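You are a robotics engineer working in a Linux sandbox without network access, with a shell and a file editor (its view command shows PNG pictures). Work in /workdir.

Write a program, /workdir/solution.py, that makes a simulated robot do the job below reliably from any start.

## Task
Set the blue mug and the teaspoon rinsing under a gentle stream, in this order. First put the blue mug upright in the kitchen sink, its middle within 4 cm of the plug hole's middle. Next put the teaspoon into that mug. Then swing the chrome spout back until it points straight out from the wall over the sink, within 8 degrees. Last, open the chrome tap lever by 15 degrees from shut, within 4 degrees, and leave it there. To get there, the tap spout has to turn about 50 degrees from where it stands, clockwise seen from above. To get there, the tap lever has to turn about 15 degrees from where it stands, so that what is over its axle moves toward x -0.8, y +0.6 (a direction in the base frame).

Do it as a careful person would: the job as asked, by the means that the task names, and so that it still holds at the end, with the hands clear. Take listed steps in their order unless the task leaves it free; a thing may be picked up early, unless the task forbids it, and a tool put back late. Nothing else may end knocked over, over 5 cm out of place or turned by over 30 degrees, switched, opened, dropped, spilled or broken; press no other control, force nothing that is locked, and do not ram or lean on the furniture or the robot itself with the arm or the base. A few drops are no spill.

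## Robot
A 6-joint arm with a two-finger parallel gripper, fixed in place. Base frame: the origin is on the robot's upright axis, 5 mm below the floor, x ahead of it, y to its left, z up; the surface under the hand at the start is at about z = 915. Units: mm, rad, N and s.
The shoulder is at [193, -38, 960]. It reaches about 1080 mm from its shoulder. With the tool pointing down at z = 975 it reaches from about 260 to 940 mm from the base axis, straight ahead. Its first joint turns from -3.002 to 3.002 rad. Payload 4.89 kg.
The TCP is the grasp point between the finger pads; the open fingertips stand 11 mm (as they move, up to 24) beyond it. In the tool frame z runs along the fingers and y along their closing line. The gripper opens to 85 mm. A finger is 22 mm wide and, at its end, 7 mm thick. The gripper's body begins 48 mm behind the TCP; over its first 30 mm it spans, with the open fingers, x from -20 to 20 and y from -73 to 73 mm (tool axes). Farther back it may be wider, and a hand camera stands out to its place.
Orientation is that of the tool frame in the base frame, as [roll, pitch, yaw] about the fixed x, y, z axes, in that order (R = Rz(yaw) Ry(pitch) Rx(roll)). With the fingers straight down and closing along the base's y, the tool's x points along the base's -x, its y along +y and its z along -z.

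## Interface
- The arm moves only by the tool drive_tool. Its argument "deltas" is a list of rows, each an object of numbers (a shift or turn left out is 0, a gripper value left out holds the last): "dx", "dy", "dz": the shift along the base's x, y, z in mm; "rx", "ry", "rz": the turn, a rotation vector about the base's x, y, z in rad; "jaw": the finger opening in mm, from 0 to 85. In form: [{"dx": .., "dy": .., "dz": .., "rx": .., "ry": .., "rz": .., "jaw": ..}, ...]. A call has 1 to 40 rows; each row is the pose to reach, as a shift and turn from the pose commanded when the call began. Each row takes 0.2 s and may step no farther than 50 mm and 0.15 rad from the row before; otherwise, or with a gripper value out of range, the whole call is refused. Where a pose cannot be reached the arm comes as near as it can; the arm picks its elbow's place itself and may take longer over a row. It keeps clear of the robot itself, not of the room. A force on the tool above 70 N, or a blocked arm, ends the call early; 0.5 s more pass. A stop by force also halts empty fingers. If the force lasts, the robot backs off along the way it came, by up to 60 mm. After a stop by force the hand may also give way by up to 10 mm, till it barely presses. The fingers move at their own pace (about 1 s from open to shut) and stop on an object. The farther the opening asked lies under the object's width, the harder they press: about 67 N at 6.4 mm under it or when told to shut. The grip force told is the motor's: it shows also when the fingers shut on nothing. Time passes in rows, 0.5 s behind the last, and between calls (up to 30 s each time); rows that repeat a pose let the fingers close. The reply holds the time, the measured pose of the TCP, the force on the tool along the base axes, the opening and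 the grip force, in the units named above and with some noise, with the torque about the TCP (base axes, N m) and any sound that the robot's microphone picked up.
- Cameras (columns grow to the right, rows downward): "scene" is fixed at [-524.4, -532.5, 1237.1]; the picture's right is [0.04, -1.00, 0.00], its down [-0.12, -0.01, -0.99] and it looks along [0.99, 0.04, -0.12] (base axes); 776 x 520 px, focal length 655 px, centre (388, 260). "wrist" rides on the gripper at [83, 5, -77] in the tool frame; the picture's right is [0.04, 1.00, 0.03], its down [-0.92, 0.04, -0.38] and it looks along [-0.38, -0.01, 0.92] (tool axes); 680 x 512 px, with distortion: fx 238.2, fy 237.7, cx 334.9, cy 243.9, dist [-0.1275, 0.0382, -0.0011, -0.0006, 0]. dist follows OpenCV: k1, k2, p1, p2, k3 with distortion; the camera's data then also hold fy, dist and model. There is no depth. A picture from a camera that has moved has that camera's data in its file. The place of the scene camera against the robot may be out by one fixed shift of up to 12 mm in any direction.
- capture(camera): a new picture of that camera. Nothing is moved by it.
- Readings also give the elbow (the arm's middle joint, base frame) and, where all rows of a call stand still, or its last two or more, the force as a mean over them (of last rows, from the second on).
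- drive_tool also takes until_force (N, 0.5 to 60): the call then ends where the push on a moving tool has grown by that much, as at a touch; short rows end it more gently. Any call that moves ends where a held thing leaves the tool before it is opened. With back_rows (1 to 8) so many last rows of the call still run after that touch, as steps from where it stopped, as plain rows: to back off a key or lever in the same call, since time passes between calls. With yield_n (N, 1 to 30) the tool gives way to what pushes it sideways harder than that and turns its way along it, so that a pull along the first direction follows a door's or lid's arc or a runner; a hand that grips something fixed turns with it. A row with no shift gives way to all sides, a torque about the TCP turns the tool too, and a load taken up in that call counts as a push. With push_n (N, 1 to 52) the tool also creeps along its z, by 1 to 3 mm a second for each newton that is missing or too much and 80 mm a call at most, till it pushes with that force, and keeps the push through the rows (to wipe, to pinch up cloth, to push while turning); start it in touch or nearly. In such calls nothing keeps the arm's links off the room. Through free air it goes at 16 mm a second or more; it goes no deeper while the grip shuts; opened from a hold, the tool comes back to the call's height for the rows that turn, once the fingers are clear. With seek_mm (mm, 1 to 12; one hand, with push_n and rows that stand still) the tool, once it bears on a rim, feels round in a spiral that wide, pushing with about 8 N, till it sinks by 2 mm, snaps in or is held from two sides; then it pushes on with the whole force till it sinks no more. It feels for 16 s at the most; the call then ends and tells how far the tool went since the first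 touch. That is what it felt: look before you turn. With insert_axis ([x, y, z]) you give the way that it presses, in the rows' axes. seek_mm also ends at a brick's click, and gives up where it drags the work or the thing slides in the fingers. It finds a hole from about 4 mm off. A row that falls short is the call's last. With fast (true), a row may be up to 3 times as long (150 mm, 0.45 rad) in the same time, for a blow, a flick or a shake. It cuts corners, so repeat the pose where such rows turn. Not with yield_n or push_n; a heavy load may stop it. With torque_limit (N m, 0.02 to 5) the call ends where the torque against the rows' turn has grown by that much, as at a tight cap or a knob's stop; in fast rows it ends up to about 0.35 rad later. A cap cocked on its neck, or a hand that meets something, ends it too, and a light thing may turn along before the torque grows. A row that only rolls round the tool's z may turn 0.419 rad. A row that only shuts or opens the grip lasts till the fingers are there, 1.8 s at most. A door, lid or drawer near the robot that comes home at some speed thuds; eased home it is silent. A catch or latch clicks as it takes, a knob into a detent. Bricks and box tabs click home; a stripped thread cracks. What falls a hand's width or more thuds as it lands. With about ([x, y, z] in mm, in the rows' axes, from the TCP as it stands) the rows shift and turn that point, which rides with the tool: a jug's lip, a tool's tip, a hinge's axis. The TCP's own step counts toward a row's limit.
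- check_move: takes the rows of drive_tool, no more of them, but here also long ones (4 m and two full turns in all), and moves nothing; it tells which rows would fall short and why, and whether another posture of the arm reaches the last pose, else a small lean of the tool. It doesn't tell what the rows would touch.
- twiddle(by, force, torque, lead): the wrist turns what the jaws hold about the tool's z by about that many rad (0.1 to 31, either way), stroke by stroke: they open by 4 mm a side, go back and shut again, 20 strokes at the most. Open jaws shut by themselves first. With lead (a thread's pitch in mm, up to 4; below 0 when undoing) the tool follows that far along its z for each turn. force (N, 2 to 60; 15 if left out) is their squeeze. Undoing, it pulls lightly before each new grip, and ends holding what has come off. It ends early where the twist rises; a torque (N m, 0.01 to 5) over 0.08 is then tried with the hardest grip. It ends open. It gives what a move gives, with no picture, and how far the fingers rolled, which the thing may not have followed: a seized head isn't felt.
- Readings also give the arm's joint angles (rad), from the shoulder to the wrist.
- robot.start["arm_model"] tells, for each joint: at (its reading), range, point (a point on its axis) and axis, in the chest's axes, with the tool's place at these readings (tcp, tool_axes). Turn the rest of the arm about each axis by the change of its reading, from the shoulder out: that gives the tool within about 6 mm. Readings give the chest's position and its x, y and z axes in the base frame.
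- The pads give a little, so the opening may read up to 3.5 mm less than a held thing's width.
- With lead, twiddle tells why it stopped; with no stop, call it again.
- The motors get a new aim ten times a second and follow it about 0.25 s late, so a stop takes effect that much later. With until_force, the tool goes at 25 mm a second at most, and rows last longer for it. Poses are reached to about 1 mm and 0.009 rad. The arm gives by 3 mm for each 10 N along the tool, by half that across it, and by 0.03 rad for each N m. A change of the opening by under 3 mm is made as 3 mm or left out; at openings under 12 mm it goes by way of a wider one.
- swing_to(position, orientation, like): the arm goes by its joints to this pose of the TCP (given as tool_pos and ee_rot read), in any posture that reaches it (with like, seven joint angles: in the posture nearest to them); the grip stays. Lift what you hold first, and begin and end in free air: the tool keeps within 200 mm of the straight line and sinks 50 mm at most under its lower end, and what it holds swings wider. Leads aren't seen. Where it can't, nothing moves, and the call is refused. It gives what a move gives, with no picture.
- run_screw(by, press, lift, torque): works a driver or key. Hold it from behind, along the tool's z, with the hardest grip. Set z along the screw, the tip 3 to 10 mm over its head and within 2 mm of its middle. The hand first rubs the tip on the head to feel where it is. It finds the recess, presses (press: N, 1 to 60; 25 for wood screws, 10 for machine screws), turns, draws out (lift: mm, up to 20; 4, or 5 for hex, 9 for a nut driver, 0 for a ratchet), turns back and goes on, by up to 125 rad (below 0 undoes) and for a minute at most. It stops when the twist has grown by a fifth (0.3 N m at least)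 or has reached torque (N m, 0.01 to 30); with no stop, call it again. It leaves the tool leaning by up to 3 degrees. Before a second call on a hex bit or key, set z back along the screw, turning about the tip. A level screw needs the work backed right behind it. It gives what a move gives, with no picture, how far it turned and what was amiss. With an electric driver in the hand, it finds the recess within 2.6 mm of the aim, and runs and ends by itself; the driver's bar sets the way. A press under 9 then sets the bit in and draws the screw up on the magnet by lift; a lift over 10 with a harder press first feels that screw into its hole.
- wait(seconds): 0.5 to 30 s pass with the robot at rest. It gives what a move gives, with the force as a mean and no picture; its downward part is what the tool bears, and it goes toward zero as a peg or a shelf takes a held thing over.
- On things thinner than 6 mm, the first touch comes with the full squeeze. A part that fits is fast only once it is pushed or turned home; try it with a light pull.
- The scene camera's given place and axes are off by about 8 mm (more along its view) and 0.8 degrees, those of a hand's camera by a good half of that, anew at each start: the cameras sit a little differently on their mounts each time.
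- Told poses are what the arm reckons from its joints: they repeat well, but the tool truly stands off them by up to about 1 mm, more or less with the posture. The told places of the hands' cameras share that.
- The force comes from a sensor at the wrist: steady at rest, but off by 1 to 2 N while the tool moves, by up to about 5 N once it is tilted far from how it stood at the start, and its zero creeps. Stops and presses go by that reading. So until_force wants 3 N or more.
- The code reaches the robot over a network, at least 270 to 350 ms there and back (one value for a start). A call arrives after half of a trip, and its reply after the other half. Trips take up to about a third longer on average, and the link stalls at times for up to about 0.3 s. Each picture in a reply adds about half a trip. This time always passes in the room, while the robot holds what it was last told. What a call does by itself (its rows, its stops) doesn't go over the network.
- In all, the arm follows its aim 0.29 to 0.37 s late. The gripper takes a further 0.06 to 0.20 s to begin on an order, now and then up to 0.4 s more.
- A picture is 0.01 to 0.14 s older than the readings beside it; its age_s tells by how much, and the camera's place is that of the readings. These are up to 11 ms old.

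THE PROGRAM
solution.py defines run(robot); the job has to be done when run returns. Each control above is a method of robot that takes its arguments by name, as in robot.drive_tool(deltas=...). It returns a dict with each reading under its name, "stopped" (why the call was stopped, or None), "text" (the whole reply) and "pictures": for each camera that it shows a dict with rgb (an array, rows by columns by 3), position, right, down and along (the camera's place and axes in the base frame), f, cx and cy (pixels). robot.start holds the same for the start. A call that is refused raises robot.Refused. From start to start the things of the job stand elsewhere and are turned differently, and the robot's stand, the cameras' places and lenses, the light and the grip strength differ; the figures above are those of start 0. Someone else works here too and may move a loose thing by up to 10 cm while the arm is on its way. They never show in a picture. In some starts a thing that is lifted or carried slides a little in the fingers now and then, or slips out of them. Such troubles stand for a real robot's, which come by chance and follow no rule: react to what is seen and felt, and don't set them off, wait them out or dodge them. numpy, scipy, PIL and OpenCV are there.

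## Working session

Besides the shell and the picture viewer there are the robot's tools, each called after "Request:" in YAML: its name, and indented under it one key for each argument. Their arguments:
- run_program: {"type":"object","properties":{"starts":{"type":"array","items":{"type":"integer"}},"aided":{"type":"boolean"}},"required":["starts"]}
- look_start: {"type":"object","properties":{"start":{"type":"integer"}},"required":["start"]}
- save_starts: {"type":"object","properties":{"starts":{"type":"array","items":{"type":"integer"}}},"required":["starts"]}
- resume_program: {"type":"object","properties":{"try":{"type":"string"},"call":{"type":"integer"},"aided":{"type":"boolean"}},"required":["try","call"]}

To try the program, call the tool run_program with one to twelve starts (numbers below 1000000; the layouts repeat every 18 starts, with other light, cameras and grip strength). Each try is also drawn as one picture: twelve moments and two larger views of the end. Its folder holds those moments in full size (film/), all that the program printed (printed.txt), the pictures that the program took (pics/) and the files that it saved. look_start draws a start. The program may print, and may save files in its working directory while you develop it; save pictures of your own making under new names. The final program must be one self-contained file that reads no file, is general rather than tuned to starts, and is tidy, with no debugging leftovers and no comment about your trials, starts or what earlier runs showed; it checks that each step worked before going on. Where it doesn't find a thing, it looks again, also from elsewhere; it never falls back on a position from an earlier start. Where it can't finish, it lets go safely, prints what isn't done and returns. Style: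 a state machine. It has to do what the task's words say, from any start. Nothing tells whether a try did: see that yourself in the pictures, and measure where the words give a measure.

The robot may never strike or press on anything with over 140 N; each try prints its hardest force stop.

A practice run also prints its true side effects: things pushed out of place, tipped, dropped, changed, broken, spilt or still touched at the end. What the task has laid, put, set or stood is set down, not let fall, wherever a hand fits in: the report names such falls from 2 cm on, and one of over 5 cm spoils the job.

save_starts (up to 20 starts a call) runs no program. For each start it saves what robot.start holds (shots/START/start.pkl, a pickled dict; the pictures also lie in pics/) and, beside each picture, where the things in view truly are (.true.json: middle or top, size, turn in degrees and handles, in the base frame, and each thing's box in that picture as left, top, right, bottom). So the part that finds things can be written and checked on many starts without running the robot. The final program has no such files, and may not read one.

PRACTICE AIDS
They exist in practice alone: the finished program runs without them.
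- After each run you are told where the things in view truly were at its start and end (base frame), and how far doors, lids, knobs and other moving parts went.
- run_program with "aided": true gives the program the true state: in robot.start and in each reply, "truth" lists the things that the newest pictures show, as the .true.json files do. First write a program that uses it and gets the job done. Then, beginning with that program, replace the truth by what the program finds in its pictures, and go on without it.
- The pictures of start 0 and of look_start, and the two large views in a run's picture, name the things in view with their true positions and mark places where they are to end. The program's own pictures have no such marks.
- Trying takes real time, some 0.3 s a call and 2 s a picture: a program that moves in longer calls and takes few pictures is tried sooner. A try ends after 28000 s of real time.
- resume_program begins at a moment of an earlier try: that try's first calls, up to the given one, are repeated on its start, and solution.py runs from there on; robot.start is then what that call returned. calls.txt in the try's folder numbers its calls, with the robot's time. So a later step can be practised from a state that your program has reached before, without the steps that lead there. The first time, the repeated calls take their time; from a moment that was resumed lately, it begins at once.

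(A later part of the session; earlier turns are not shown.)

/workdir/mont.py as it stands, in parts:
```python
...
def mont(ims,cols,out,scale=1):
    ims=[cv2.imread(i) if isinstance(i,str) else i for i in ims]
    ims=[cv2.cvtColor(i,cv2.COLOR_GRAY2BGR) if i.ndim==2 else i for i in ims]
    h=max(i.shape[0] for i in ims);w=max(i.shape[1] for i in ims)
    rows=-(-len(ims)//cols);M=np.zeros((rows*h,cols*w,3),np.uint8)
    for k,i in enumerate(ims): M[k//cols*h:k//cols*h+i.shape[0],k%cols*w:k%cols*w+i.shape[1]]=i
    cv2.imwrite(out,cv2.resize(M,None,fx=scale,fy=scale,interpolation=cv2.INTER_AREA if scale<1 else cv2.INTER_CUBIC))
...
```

```bash
cd /workdir && python3 - <<'E'
import numpy as np
D={9000:((336,-547,-131),(377,-559,792,24),(352,-570,809)),
9006:((703,-262,-90),(714,-258,784,170),(738,-255,801)),
9008:((381,-581,-128),(420,-612,784,-39),(415,-599,801)),
9010:((721,-198,-85),(769,-195,793,2),(765,-178,816)),
9012:((679,-223,-92),(729,-221,792,17),None),
9013:((701,-193,-84),(714,-189,781,180),(730,-197,798)),
9014:((666,-324,-96),(715,-324,790,14),(690,-333,807)),
9017:((656,-299,-93),(678,-285,779,118),(684,-309,796)),
9001:((649,245,-45),(685,255,788,-46),(670,276,805)),
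9003:((708,243,-50),(730,280,787,103),(744,242,811)),
9005:((640,-277,-94),(663,-295,779,-113),(670,-287,796)),
9015:((651,-130,-85),(665,-128,778,-171),(687,-118,795))}
h=lambda a:np.array([np.cos(np.radians(a)),np.sin(np.radians(a))])
for k,(s,m,sp) in D.items():
    d=np.array(s[:2])+30*h(s[2]+90); ax=np.array(m[:2])-19*h(m[3])
    print(k,'middle-hole %.0f axis-hole %.0f'%(np.linalg.norm(m[:2]-d),np.linalg.norm(ax-d)), sp and 'spoon-axis %.0f dz %d'%(np.linalg.norm(sp[:2]-ax),sp[2]-m[2]))
E
cat mont.py; ls runs/026_start9012 runs/026_start9012/film; ls runs/026_start9012/pics | tail -5; cat dev.py
```

```text
9000 middle-hole 20 axis-hole 1 spoon-axis 8 dz 17
9006 middle-hole 19 axis-hole 1 spoon-axis 8 dz 17
9008 middle-hole 20 axis-hole 1 spoon-axis 10 dz 17
9010 middle-hole 18 axis-hole 1 spoon-axis 23 dz 23
9012 middle-hole 20 axis-hole 3 None
9013 middle-hole 17 axis-hole 2 spoon-axis 9 dz 17
9014 middle-hole 19 axis-hole 2 spoon-axis 8 dz 17
9017 middle-hole 17 axis-hole 2 spoon-axis 8 dz 17
9001 middle-hole 19 axis-hole 3 spoon-axis 8 dz 17
9003 middle-hole 18 axis-hole 3 spoon-axis 22 dz 24
9005 middle-hole 17 axis-hole 2 spoon-axis 9 dz 17
9015 middle-hole 16 axis-hole 4 spoon-axis 8 dz 17
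import sys,cv2,numpy as np
def mont(ims,cols,out,scale=1):
    ims=[cv2.imread(i) if isinstance(i,str) else i for i in ims]
    ims=[cv2.cvtColor(i,cv2.COLOR_GRAY2BGR) if i.ndim==2 else i for i in ims]
    h=max(i.shape[0] for i in ims);w=max(i.shape[1] for i in ims)
    rows=-(-len(ims)//cols);M=np.zeros((rows*h,cols*w,3),np.uint8)
    for k,i in enumerate(ims): M[k//cols*h:k//cols*h+i.shape[0],k%cols*w:k%cols*w+i.shape[1]]=i
    cv2.imwrite(out,cv2.resize(M,None,fx=scale,fy=scale,interpolation=cv2.INTER_AREA if scale<1 else cv2.INTER_CUBIC))
if __name__=='__main__': mont(sys.argv[4:],int(sys.argv[2]),sys.argv[1],float(sys.argv[3]))
runs/026_start9012:
calls.txt
film
film.png
pics
printed.txt
solution.py

runs/026_start9012/film:
00_0s.png
01_17s.png
02_40s.png
03_56s.png
04_82s.png
05_104s.png
06_133s.png
07_161s.png
08_204s.png
09_247s.png
10_317s.png
11_371s.png
235_wrist.png
240_wrist.json
240_wrist.png
243_wrist.json
243_wrist.png
import itertools,glob,time
from common import *
DBG=[];DEBUG=True; COUNTER_GUESS=912
for f in sorted(glob.glob('/workdir/src/*.py')): exec(compile(open(f).read(),f,'exec'))
np.set_printoptions(precision=2,suppress=True,linewidth=160)
S4=[1,3,4,7,9,10,13,14,17]
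def load4(i,cal=True):
    import os
    o,R,st,log=pickle.load(open(f'runs/004_start{i}/log.pkl','rb'))
    rig=Rig(st); rig.frame=Frame([o[0],o[1],912],np.arctan2(R[1,0],R[0,0]))
    f=f'v/cal{i}.pkl'
    if cal and os.path.exists(f): rig.mount_error,oo,yy=pickle.load(open(f,'rb')); rig.frame=Frame(oo,yy)
    views=[View(rig,c['pictures']['wrist'],85) for r,c in log]
    return rig,views,o
cm=lambda h:cv2.applyColorMap((np.nan_to_num(h,nan=-40)*.72+30).clip(0,255).astype(np.uint8),cv2.COLORMAP_TURBO)
def load4s(i):
    rig,views,o=load4(i);H,hs=pickle.load(open(f'v/st{i}.pkl','rb'))
    for v,h in zip(views[2:],hs): v.heights=h
    return rig,views[2:],H
BLUE={1:(260,551,-45),3:(374,411,132),14:(621,133,14)}
note=print
def trace(*a): pass
def loadrun(d):
    """rig (final calibration), all views, trace list, start"""
    st,T=pickle.load(open(glob.glob(f'/workdir/runs/*{d}')[-1]+'/trace.pkl','rb'))
    V=[t for t in T if t[0]=='view'];rig=Rig(st)
    rig.mount_error,rig.frame,rig.grey=V[-1][3],Frame(*V[-1][4:6]),V[-1][6]
    views=[View(rig,t[1]['pictures']['wrist'],np.clip(t[2]['gripper_width'],0,85)) for t in V]
    return rig,views,T,st
def bgr(v,g=1): return (v.image[...,2::-1]*g).clip(0,255).astype(np.uint8).copy()
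def events(run,prefix):
    """(line, view numbers before it, state) for notes lines that start with prefix"""
    vs=[];out=[];state=None
    for l in open(glob.glob(f'/workdir/runs/*{run}')[-1]+'/notes.txt'):
        if l.startswith('  view'): vs.append(int(l.split()[1]))
        if l.startswith('STATE'): state=l.split()[1]
        if l.startswith(prefix): out.append((l.strip(),list(vs),state))
    return out
import re
def nums(l): return [float(x) for x in re.findall(r'-?\d+\.?\d*',l)]
def crop(v,p,h,S):
    c=v.pixels(np.array([p],float))[0].astype(int)+200
    return cv2.resize(cv2.copyMakeBorder(bgr(v),200,200,200,200,0)[c[1]-h:c[1]+h,c[0]-h:c[0]+h],None,fx=S,fy=S,interpolation=cv2.INTER_CUBIC)
```

View /workdir/runs/026_start9012/film.png

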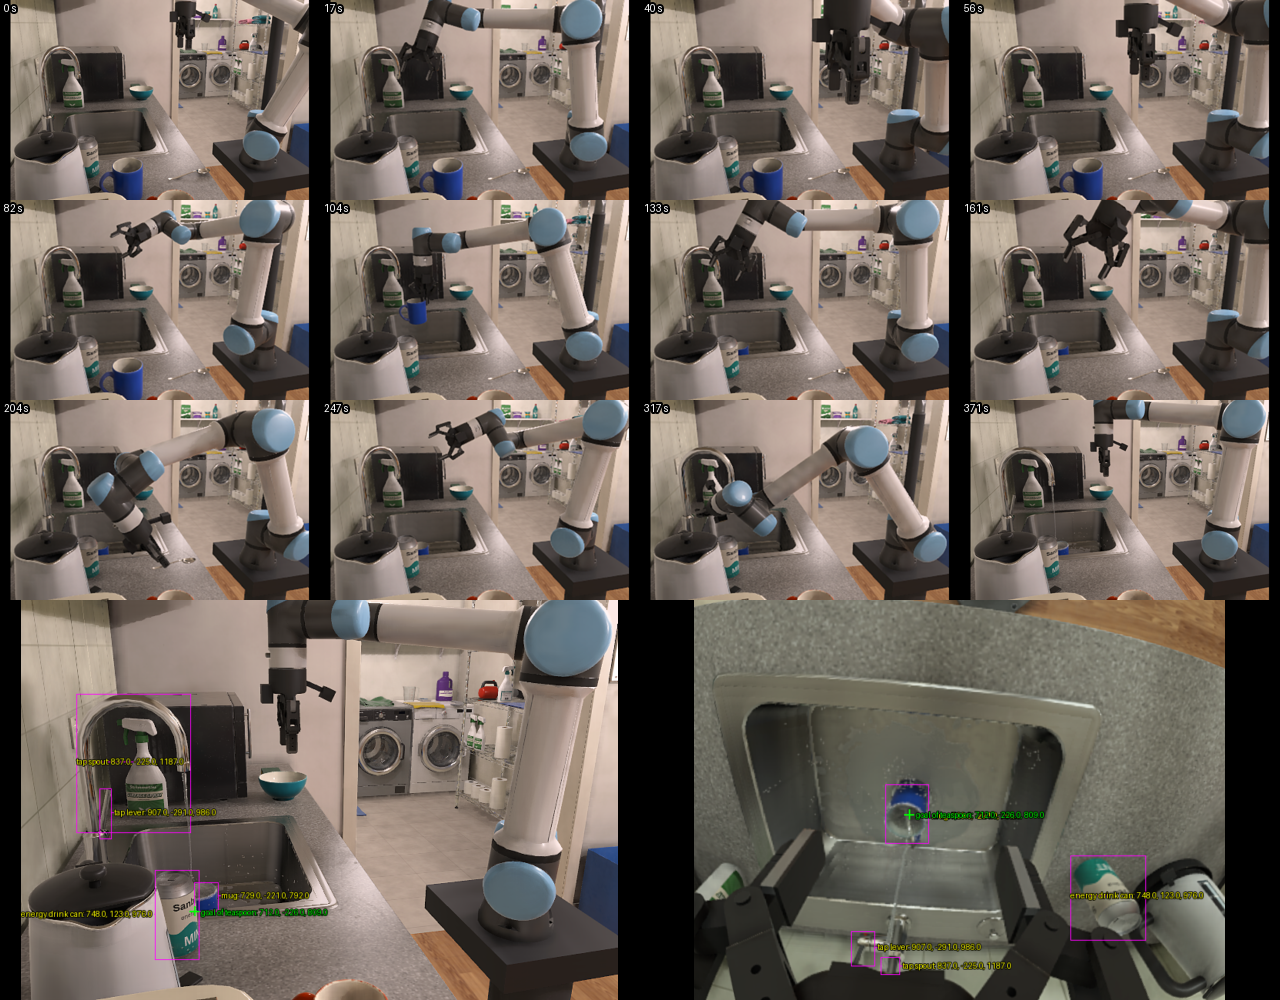

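```bash
cd /workdir && python3 - <<'E'
import glob,json,cv2,numpy as np
from mont import mont
fs=sorted(glob.glob('runs/026_start9012/pics/*_wrist.json'))
print(len(fs)); ims=[]
for f in fs[-15:-12]:
    c=json.load(open(f)); im=cv2.imread(f.replace('.json','.png'))
    p=np.array([711,-226,810.])-c['position']; q=np.array([p@c['right'],p@c['down'],p@c['along']])
    u,v=int(c['cx']+c['f']*q[0]/q[2]),int(c['cy']+c['f']*q[1]/q[2])
    ims.append(cv2.resize(im[v-70:v+70,u-70:u+70],None,fx=3,fy=3,interpolation=cv2.INTER_CUBIC))
mont(ims,3,'v/c9012.png')
E
cat runs/026_start9013/printed.txt; grep -n capture runs/026_start9013/calls.txt | wc -l; ls runs/026_start9013/pics/*.png | tr '\n' ' ' | sed 's#runs/026_start9013/pics/##g'
```

```text
56
pick_mug: the mug is no longer there
find_mug: no upright blue mug is in sight
Done.
85
000_scene.png 000_wrist.png 001_wrist.png 005_wrist.png 008_wrist.png 013_wrist.png 016_wrist.png 020_wrist.png 023_wrist.png 027_wrist.png 030_wrist.png 034_wrist.png 038_wrist.png 042_wrist.png 045_wrist.png 049_wrist.png 053_wrist.png 056_wrist.png 060_wrist.png 064_wrist.png 068_wrist.png 075_wrist.png 083_wrist.png 087_wrist.png 090_wrist.png 094_wrist.png 097_wrist.png 100_wrist.png 104_wrist.png 107_wrist.png 111_wrist.png 114_wrist.png 118_wrist.png 121_wrist.png 124_wrist.png 128_wrist.png 131_wrist.png 135_wrist.png 138_wrist.png 142_wrist.png 145_wrist.png 148_wrist.png 151_wrist.png 155_wrist.png 158_wrist.png 161_wrist.png 165_wrist.png 168_wrist.png 172_wrist.png 175_wrist.png 178_wrist.png 184_wrist.png 189_wrist.png 202_wrist.png 205_wrist.png 209_wrist.png 213_wrist.png 216_wrist.png 219_wrist.png 222_wrist.png 225_wrist.png 229_wrist.png 232_wrist.png 235_wrist.png 238_wrist.png 241_wrist.png 245_wrist.png 248_wrist.png 252_wrist.png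 255_wrist.png 259_wrist.png 268_wrist.png 276_wrist.png 279_wrist.png 282_wrist.png 286_wrist.png 289_wrist.png 294_wrist.png 310_wrist.png 314_wrist.png 317_wrist.png 320_wrist.png 323_wrist.png 326_wrist.png 342_wrist.png 347_wrist.png 350_wrist.png 
```

View /workdir/v/c9012.png

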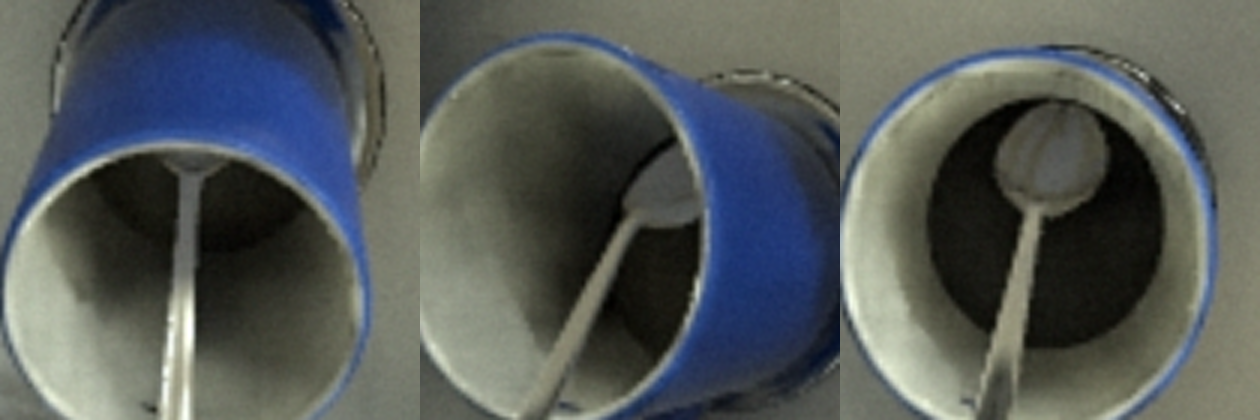

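View /workdir/runs/026_start9013/film.png

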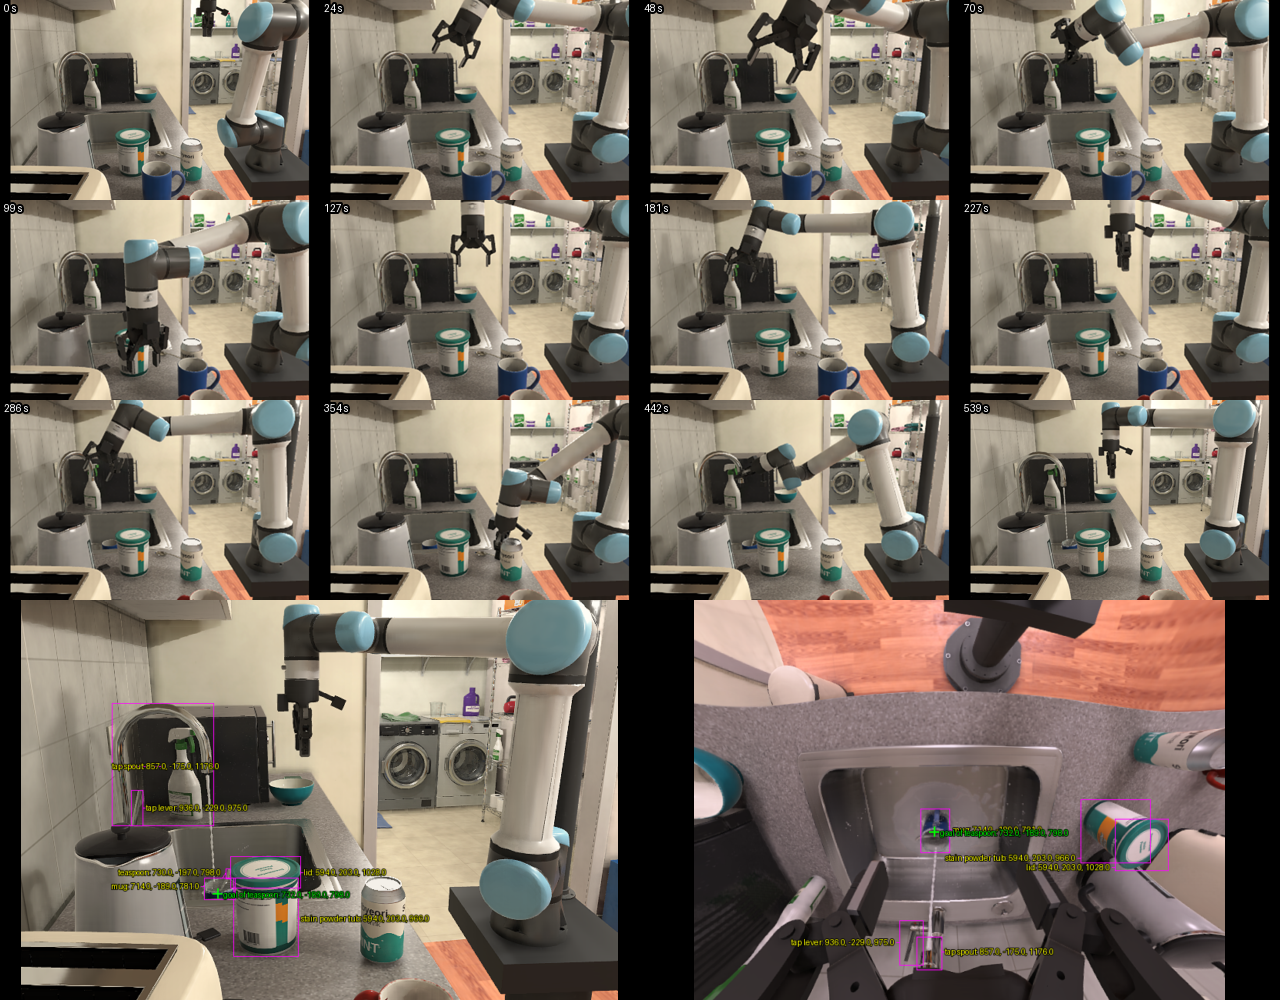

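```bash
cd /workdir && cat src/b_view.py src/c_sink.py src/d_stereo.py
```

```text
class Frame:
    """Where the sink frame lies in the base frame."""

    def __init__(self, origin, yaw):
        self.origin, self.yaw, self.axes = np.array(origin, float), yaw, about_z(yaw)

    def local(self, point):
        return (np.asarray(point, float) - self.origin) @ self.axes

    def moved(self, shift, turn=0.0):
        return Frame(self.origin + self.axes @ shift, self.yaw + turn)


class Rig:
    """What all wrist pictures share: the lens, the error of its mount and the sink frame."""

    def __init__(self, reading):
        picture = reading["pictures"]["wrist"]
        self.frame = Frame([0, 0, COUNTER_GUESS], 0.0)
        self.mount_error = np.zeros(6)
        self.grey = np.ones(3, np.float32)
        self.focal = np.array([picture["f"], picture.get("fy", picture["f"])], np.float32)
        self.centre = np.array([picture["cx"], picture["cy"]], np.float32) - 0.5
        self.dist = [float(k) for k in picture.get("dist", np.zeros(5))]
        self.size = picture["rgb"].shape[:2]
        tool = Rotation.from_euler("xyz", reading["ee_rot"]).as_matrix()
        self.eye = (picture["position"] - np.array(reading["tool_pos"])) @ tool
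        self.eye_axes = np.array([picture[k] for k in ("right", "down", "along")]) @ tool
        self.rays = self.half_size_rays()

    def half_size_rays(self):
        """Unit rays (camera axes) of the picture at half its size."""
        pixels = grid(np.arange(0.5, self.size[0] - 1, 2), np.arange(0.5, self.size[1] - 1, 2))[..., ::-1]
        flat = cv2.undistortPointsIter(((pixels - self.centre) / self.focal).reshape(-1, 1, 2), np.eye(3),
                                       np.array(self.dist), None, None, (cv2.TERM_CRITERIA_COUNT, 40, 0))
        rays = np.c_[flat[:, 0], np.ones(len(flat))].reshape(pixels.shape[:2] + (3,))
        return (rays / np.linalg.norm(rays, axis=-1, keepdims=True)).astype(np.float32)

    def unhidden(self, jaw):
        """Mask of the pixels that look past the gripper."""
        balls = gripper_balls(jaw)
        to_ball = (balls[:, :3] - self.eye) @ self.eye_axes.T - self.mount_error[:3]
        miss = (to_ball ** 2).sum(1) - np.maximum(self.rays @ to_ball.T, 0) ** 2
        free = (miss > (balls[:, 3] + 5) ** 2).all(-1)
        return cv2.resize(free.astype(np.float32), self.size[::-1], interpolation=cv2.INTER_NEAREST)


class View:
    """A wrist picture that can be read at points of the sink frame."""

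    def __init__(self, rig, picture, jaw):
        self.rig = rig
        self.heights = None
        self.told_place = np.array(picture["position"], float)
        self.told_axes = np.array([picture[k] for k in ("right", "down", "along")], float)
        self.image = np.dstack([picture["rgb"].astype(np.float32), rig.unhidden(jaw)])

    def camera(self, mount_error=None):
        """The camera's place and its axes (as rows)."""
        error = self.rig.mount_error if mount_error is None else mount_error
        axes = Rotation.from_rotvec(error[3:]).as_matrix() @ self.told_axes
        return self.rig.frame.local(self.told_place + error[:3] @ self.told_axes), axes @ self.rig.frame.axes

    def pixels(self, points):
        place, axes = self.camera()
        seen = (np.reshape(points, (-1, 3)).astype(np.float32) - np.float32(place)) @ np.float32(axes.T)
        depth = np.maximum(seen[:, 2], 1.0)
        x, y = seen[:, 0] / depth, seen[:, 1] / depth
        k1, k2, p1, p2, k3 = self.rig.dist
        r2 = np.minimum(x * x + y * y, 4.0)
        radial = 1 + r2 * (k1 + r2 * (k2 + r2 * k3))
        bent = np.stack([x * radial + 2 * p1 * x * y + p2 * (r2 + 2 * x * x),
                         y * radial + 2 * p2 * x * y + p1 * (r2 + 2 * y * y)], -1)
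        bent[(r2 >= 4.0) | (depth <= 1.0)] = -9.0
        return (bent * self.rig.focal + self.rig.centre).reshape(np.shape(points)[:-1] + (2,))

    def colour(self, points):
        """RGB at the points, and whether each is in sight."""
        pixels = self.pixels(points).reshape(-1, 2)
        block = np.resize(pixels, (len(pixels) // 256 + 1, 256, 2))
        read = cv2.remap(self.image, block, None, cv2.INTER_LINEAR).reshape(-1, 4)
        read = read[:len(pixels)].reshape(np.shape(points)[:-1] + (4,))
        return read[..., :3], read[..., 3] > 0.99

    def shade(self, points):
        """Log brightness at the points, and whether each is in sight."""
        rgb, seen = self.colour(points)
        return np.log(rgb[..., 0] + rgb[..., 1] + rgb[..., 2] + 45), seen


def match_speckle(views, reach):
    """Patches of counter seen twice: both views' numbers and both rays (camera axes)."""
    step, half = 2.0, 13
    plane = level_grid(-340, 260, -460, 860, step)
    span = half + reach
    spots = [(i, j) for i in range(span, plane.shape[0] - span, 20) for j in range(span, plane.shape[1] - span, 20)
             if abs(plane[i, j, 1]) > 290 or plane[i, j, 0] < -245]
    details, wholes = [], []
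    for view in views:
        shade, seen = view.shade(plane)
        near = np.linalg.norm(plane - view.camera()[0], axis=-1) < 560
        details.append(np.tanh((blur(shade, 0.7) - blur(shade, 3.0)) / 0.06))
        wholes.append(ndimage.minimum_filter(seen, 2 * half + 9) & near)
    cameras = [view.camera() for view in views]
    pairs, rays = [], []
    for i, j in spots:
        lookers = [k for k, whole in enumerate(wholes) if whole[i, j]]
        for a, b in itertools.combinations(lookers, 2):
            fit = cv2.matchTemplate(details[b][i - span:i + span + 1, j - span:j + span + 1],
                                    details[a][i - half:i + half + 1, j - half:j + half + 1], cv2.TM_CCOEFF_NORMED)
            _, best, _, (v, u) = cv2.minMaxLoc(fit)
            if best < 0.5 or not (0 < u < 2 * reach and 0 < v < 2 * reach):
                continue
            before, after = fit[[u - 1, u], [v, v - 1]], fit[[u + 1, u], [v, v + 1]]
            sharpness = 2 * best - before - after
            if sharpness.min() > 0.08:
                shift = (np.array([u, v]) - reach + (after - before) / (2 * sharpness)) * step
                pairs.append((a, b))
                rays.append([cameras[a][1] @ (plane[i, j] - cameras[a][0]),
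                             cameras[b][1] @ (plane[i, j] + np.r_[shift, 0] - cameras[b][0])])
    return np.array(pairs), np.array(rays)


def calibrate(rig, views):
    """Fit the camera's mount and the counter's height so that the views agree on the speckle."""
    for reach in (14, 4):
        pairs, rays = match_speckle(views, reach)
        if len(pairs) < 60:
            return False

        def misses(unknown):
            places, axes = map(np.array, zip(*[view.camera(unknown[:6]) for view in views]))
            way = np.einsum("nki,nkij->nkj", rays, axes[pairs])
            hits = places[pairs] + way * (unknown[6] - places[pairs][..., 2:]) / way[..., 2:]
            return np.r_[(hits[:, 0, :2] - hits[:, 1, :2]).ravel(), unknown[:3] / 10, unknown[3:6] / 0.02]

        unknown = np.r_[rig.mount_error, 0.0]
        for scale in (3.0, 0.6):
            fit = optimize.least_squares(misses, unknown, loss="cauchy", f_scale=scale, x_scale="jac")
            unknown = fit.x
        rig.mount_error, rig.frame = unknown[:6], rig.frame.moved(unknown[6] * UP)
        DEBUG and print("cal", len(pairs), np.round(unknown * [1, 1, 1, 57, 57, 57, 1], 2), np.median(np.abs(fit.fun)).round(2))  #DBG
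    return np.median(np.abs(fit.fun)) < 0.8


def balance_white(rig, views):
    """Take the grey counter as the camera's neutral colour."""
    counter = [rgb[seen] for rgb, seen in (view.colour(level_grid(-300, 0, 280, 700, 10)) for view in views)]
    grey = np.median(np.concatenate(counter), 0)
    rig.grey = grey / grey.mean()


def sink_edges():
    """Points on the outlines of the sink and on the counter's edge, with the angles of their normals."""
    edges = [(COUNTER_FRONT, y, 0) for y in np.arange(-400, 700, 10.0)]
    edges += [(RIM_FRONT, y, 0) for y in np.arange(-250, 251, 10.0)]
    straight = MOUTH - MOUTH_CORNER
    for side in (-1, 1):
        edges += [(x, side * RIM_SIDE, np.pi / 2) for x in np.arange(-210, 260, 10.0)]
        edges += [(side * MOUTH[0], y, 0) for y in np.arange(-straight[1], straight[1], 6.0)]
        edges += [(x, side * MOUTH[1], np.pi / 2) for x in np.arange(-straight[0], straight[0], 6.0)]
    for angle in np.arange(0.06, 2 * np.pi, 0.12):
        out = heading(angle)[:2]
        edges.append((*(np.sign(out) * straight + MOUTH_CORNER * out), angle))
    edges = np.array(edges)
    return edges * [1, 1, 0], edges[:, 2]


def edge_field(view, plane, sigma, weak):
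    """Edge strength (0 to 1) as a vector at twice the gradient's angle."""
    shade, seen = view.shade(plane)
    gx, gy = np.gradient(blur(shade, sigma))
    weight = ndimage.minimum_filter(seen, int(6 * sigma) | 1) / (gx * gx + gy * gy + weak * weak)
    return np.dstack([(gx * gx - gy * gy) * weight, 2 * gx * gy * weight]).astype(np.float32)


def ring_field(view, plane, step):
    """How much each point of the plane looks like the middle of the plug hole's dark ring."""
    half = int(38 / step)
    radius = np.hypot(*np.mgrid[-half:half + 1, -half:half + 1]) * step
    ring = blur((radius < 21) | (radius > 29), 2.0 / step)
    ring = (ring - ring.mean()) / (ring.std() * ring.size)
    shade, seen = view.shade(plane)
    shade = shade - shade.mean()
    spread = cv2.blur(shade * shade, ring.shape) - cv2.blur(shade, ring.shape) ** 2
    return cv2.filter2D(shade, -1, ring) / np.sqrt(spread + 0.01) * ndimage.minimum_filter(seen, len(ring))


def search_sink(views):
    """The best fitting sink frame anywhere around the robot, and its score."""
    step, half = 5.0, 165
    plane = level_grid(-1100, 1300, -1300, 1300, step)
    edges = np.mean([edge_field(view, plane, 1.0, 0.02) for view in views], 0)
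    rings = np.float32(np.max([ring_field(view, plane + FLOOR * UP, step) for view in views], 0))
    rings = ndimage.maximum_filter(rings, 3)
    points, normals = sink_edges()
    base = views[0].rig.frame.local(np.zeros(3))
    best = (-1.0, None)
    for yaw in np.radians(np.arange(-90, 90, 1.5)):
        rows, cols = np.round(points @ about_z(yaw).T / step).astype(int).T[:2] + half
        template = np.zeros((2 * half + 1, 2 * half + 1, 2), np.float32)
        template[rows, cols] = heading(2 * (normals + yaw))[:, :2] / len(points)
        score = sum(cv2.filter2D(edges[..., k], -1, template[..., k], borderType=cv2.BORDER_CONSTANT) for k in (0, 1))
        score += 0.2 * np.roll(rings, -np.round(about_z(yaw) @ DRAIN / step).astype(int)[:2], (0, 1))
        score[(base - plane) @ heading(yaw) > COUNTER_FRONT - 100] = -1
        spot = np.unravel_index(score.argmax(), score.shape)
        if score[spot] > best[0]:
            best = (score[spot], views[0].rig.frame.moved(plane[spot], yaw))
    return best


def refine_sink(rig, views):
    """Turn the sink frame onto the edges and shift it onto the plug hole. False if they aren't there."""
    step = 2.0
    plane = level_grid(-380, 330, -470, 770, step)
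    edges = np.mean([edge_field(view, plane + UP, 1.0, 0.03) for view in views], 0)
    points, normals = sink_edges()

    def misfit(move):
        cells = ((points @ about_z(move[2] / 300).T - plane[0, 0])[:, :2] + move[:2]).T / step
        found = [ndimage.map_coordinates(edges[..., k], cells, order=1) for k in (0, 1)]
        return -np.mean(found[0] * np.cos(2 * normals) + found[1] * np.sin(2 * normals))

    move = optimize.brute(misfit, [slice(-24, 25, 4)] * 2 + [slice(-16, 17, 2)])
    rig.frame = rig.frame.moved(np.r_[move[:2], 0], move[2] / 300)
    floor = level_grid(-55, 56, -55, 56, 1.0) + DRAIN
    rings = np.sort([ring_field(view, floor, 1.0)[40:-40, 40:-40] for view in views], 0)[-4:].mean(0)
    weight = np.maximum(rings - 0.85 * rings.max(), 1e-9)
    shift = np.r_[np.array(ndimage.center_of_mass(weight)) - 15, 0]
    DEBUG and print("sink", np.round(move, 1), round(misfit(move), 2), shift.round(1), rings.max().round(2))  #DBG
    rig.frame = rig.frame.moved(shift)
    return rings.max() > 0.4


PINHOLE = np.array([[110.0, 0, 180], [0, 110.0, 130], [0, 0, 1]])
PINHOLE_RAYS = np.dstack([grid(np.arange(220), np.arange(360))[..., ::-1],
                          np.ones((220, 360))]) @ np.linalg.inv(PINHOLE).T


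def stereo_image(view):
    """A small pinhole picture in channels that compare well: brightness, two hues and fine detail."""
    place, axes = view.camera()
    small = cv2.remap(blur(view.image, 0.9), view.pixels(place + 500 * PINHOLE_RAYS @ axes), None, cv2.INTER_LINEAR)
    rgb, seen = view.colour(level_grid(-300, 0, 280, 700, 10))
    grey = np.median(rgb[seen] if seen.sum() > 50 else small[small[..., 3] > 0.99, :3], 0)
    red, green, blue = np.moveaxis(np.log(small[..., :3] / grey + 0.2), -1, 0)
    bright = (red + green + blue) / 3
    channels = np.dstack([bright * 0.5, red - green, blue - green, np.tanh((bright - blur(bright, 2)) * 12) * 0.2])
    return (np.clip(channels * 160 + 128.5, 1, 255) * (small[..., 3:] > 0.99)).astype(np.uint8)


def smooth_costs(costs, small=0.03, large=0.45):
    """Semi-global smoothing of a cost volume (rows, columns, levels)."""
    total = np.zeros_like(costs)
    for turned, out in ((costs, total), (costs.swapaxes(0, 1), total.swapaxes(0, 1))):
        for order in (range(len(turned)), reversed(range(len(turned)))):
            run = np.zeros_like(turned[0])
            for k in order:
                best = np.minimum(run, large)
                best[:, 1:] = np.minimum(best[:, 1:], run[:, :-1] + small)
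                best[:, :-1] = np.minimum(best[:, :-1], run[:, 1:] + small)
                run = turned[k] + best
                run -= run.min(1, keepdims=True)
                out[k] += run
    return total


def sweep_heights(view, image, others):
    """The height that each pinhole pixel sees, by sweeping level planes through (view, image) pairs."""
    place, axes = view.camera()
    to_ray = axes.T @ np.linalg.inv(PINHOLE)
    usable = ((PINHOLE_RAYS @ axes)[..., 2] < -0.25) & (image[..., 0] > 0)
    levels = place[2] * (1 - 1 / np.r_[np.arange(0.28, 2, 0.04), np.arange(2, 4.6, 0.07)])
    cameras = [other.camera() for other, _ in others]
    costs = []
    for level in levels:
        best = second = np.full(usable.shape, 0.25, np.float32)
        for (other_place, other_axes), (_, other_image) in zip(cameras, others):
            across = np.eye(3) + np.outer(place - other_place, UP) / (level - place[2])
            there = cv2.warpPerspective(other_image, PINHOLE @ other_axes @ across @ to_ray, usable.shape[::-1],
                                        flags=cv2.INTER_LINEAR | cv2.WARP_INVERSE_MAP)
            differs = np.minimum(cv2.transform(cv2.absdiff(there, image), np.ones((1, 4))), 56)
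            cost = cv2.boxFilter(differs, cv2.CV_32F, (3, 3)) / 160
            best, second = np.minimum(best, cost), np.minimum(second, np.maximum(best, cost))
        costs.append((best + second) * usable)
    return np.where(usable, levels[smooth_costs(np.dstack(costs)).argmin(-1)], np.nan).astype(np.float32)


def height_seen(view, points):
    """The height of whatever the view sees in the direction of each point (nan if unknown)."""
    place, axes = view.camera()
    seen = (points.reshape(len(points), -1, 3) - place) @ (PINHOLE @ axes).T
    pixels = np.float32(np.where(seen[..., 2:] > 1, seen[..., :2] / np.maximum(seen[..., 2:], 1), -1))
    return cv2.remap(view.heights, pixels, None, cv2.INTER_NEAREST, borderValue=np.nan).reshape(points.shape[:-1])


def map_clutter(views):
    """Heights and footprints of what stands beside the sink. What is hidden from the views counts as solid."""
    images = [stereo_image(view) for view in views]
    places = np.array([view.camera()[0] for view in views])
    cells = grid(MAP_X, MAP_Y, np.arange(18, TALLEST, CELL))
    through, onto, facing = (np.zeros(cells.shape[:3]) for _ in range(3))
    for view, image, place in zip(views, images, places):
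        gaps = np.linalg.norm(places - place, axis=1)
        partners = [k for k in np.argsort(gaps) if gaps[k] > 45][:5]
        view.heights = sweep_heights(view, image, [(views[k], images[k]) for k in partners])
        over = cells[..., 2] - height_seen(view, cells)
        through += over > 10
        onto += (over <= 10) & (over > -20)
        facing += np.isfinite(over)
    solid = ((through <= onto) | (through <= 0.2 * facing)) & (facing > 0)
    underpinned = np.cumsum(solid, 2) > 0.25 * np.arange(1, solid.shape[2] + 1)
    parts, _ = ndimage.label(solid)
    standing = np.isin(parts, parts[..., 0]) & solid & underpinned
    heights = ndimage.median_filter((standing * cells[..., 2]).max(2), 3)
    return heights * (heights > 26), ndimage.median_filter(solid[..., 1:3].all(2), 3)
```

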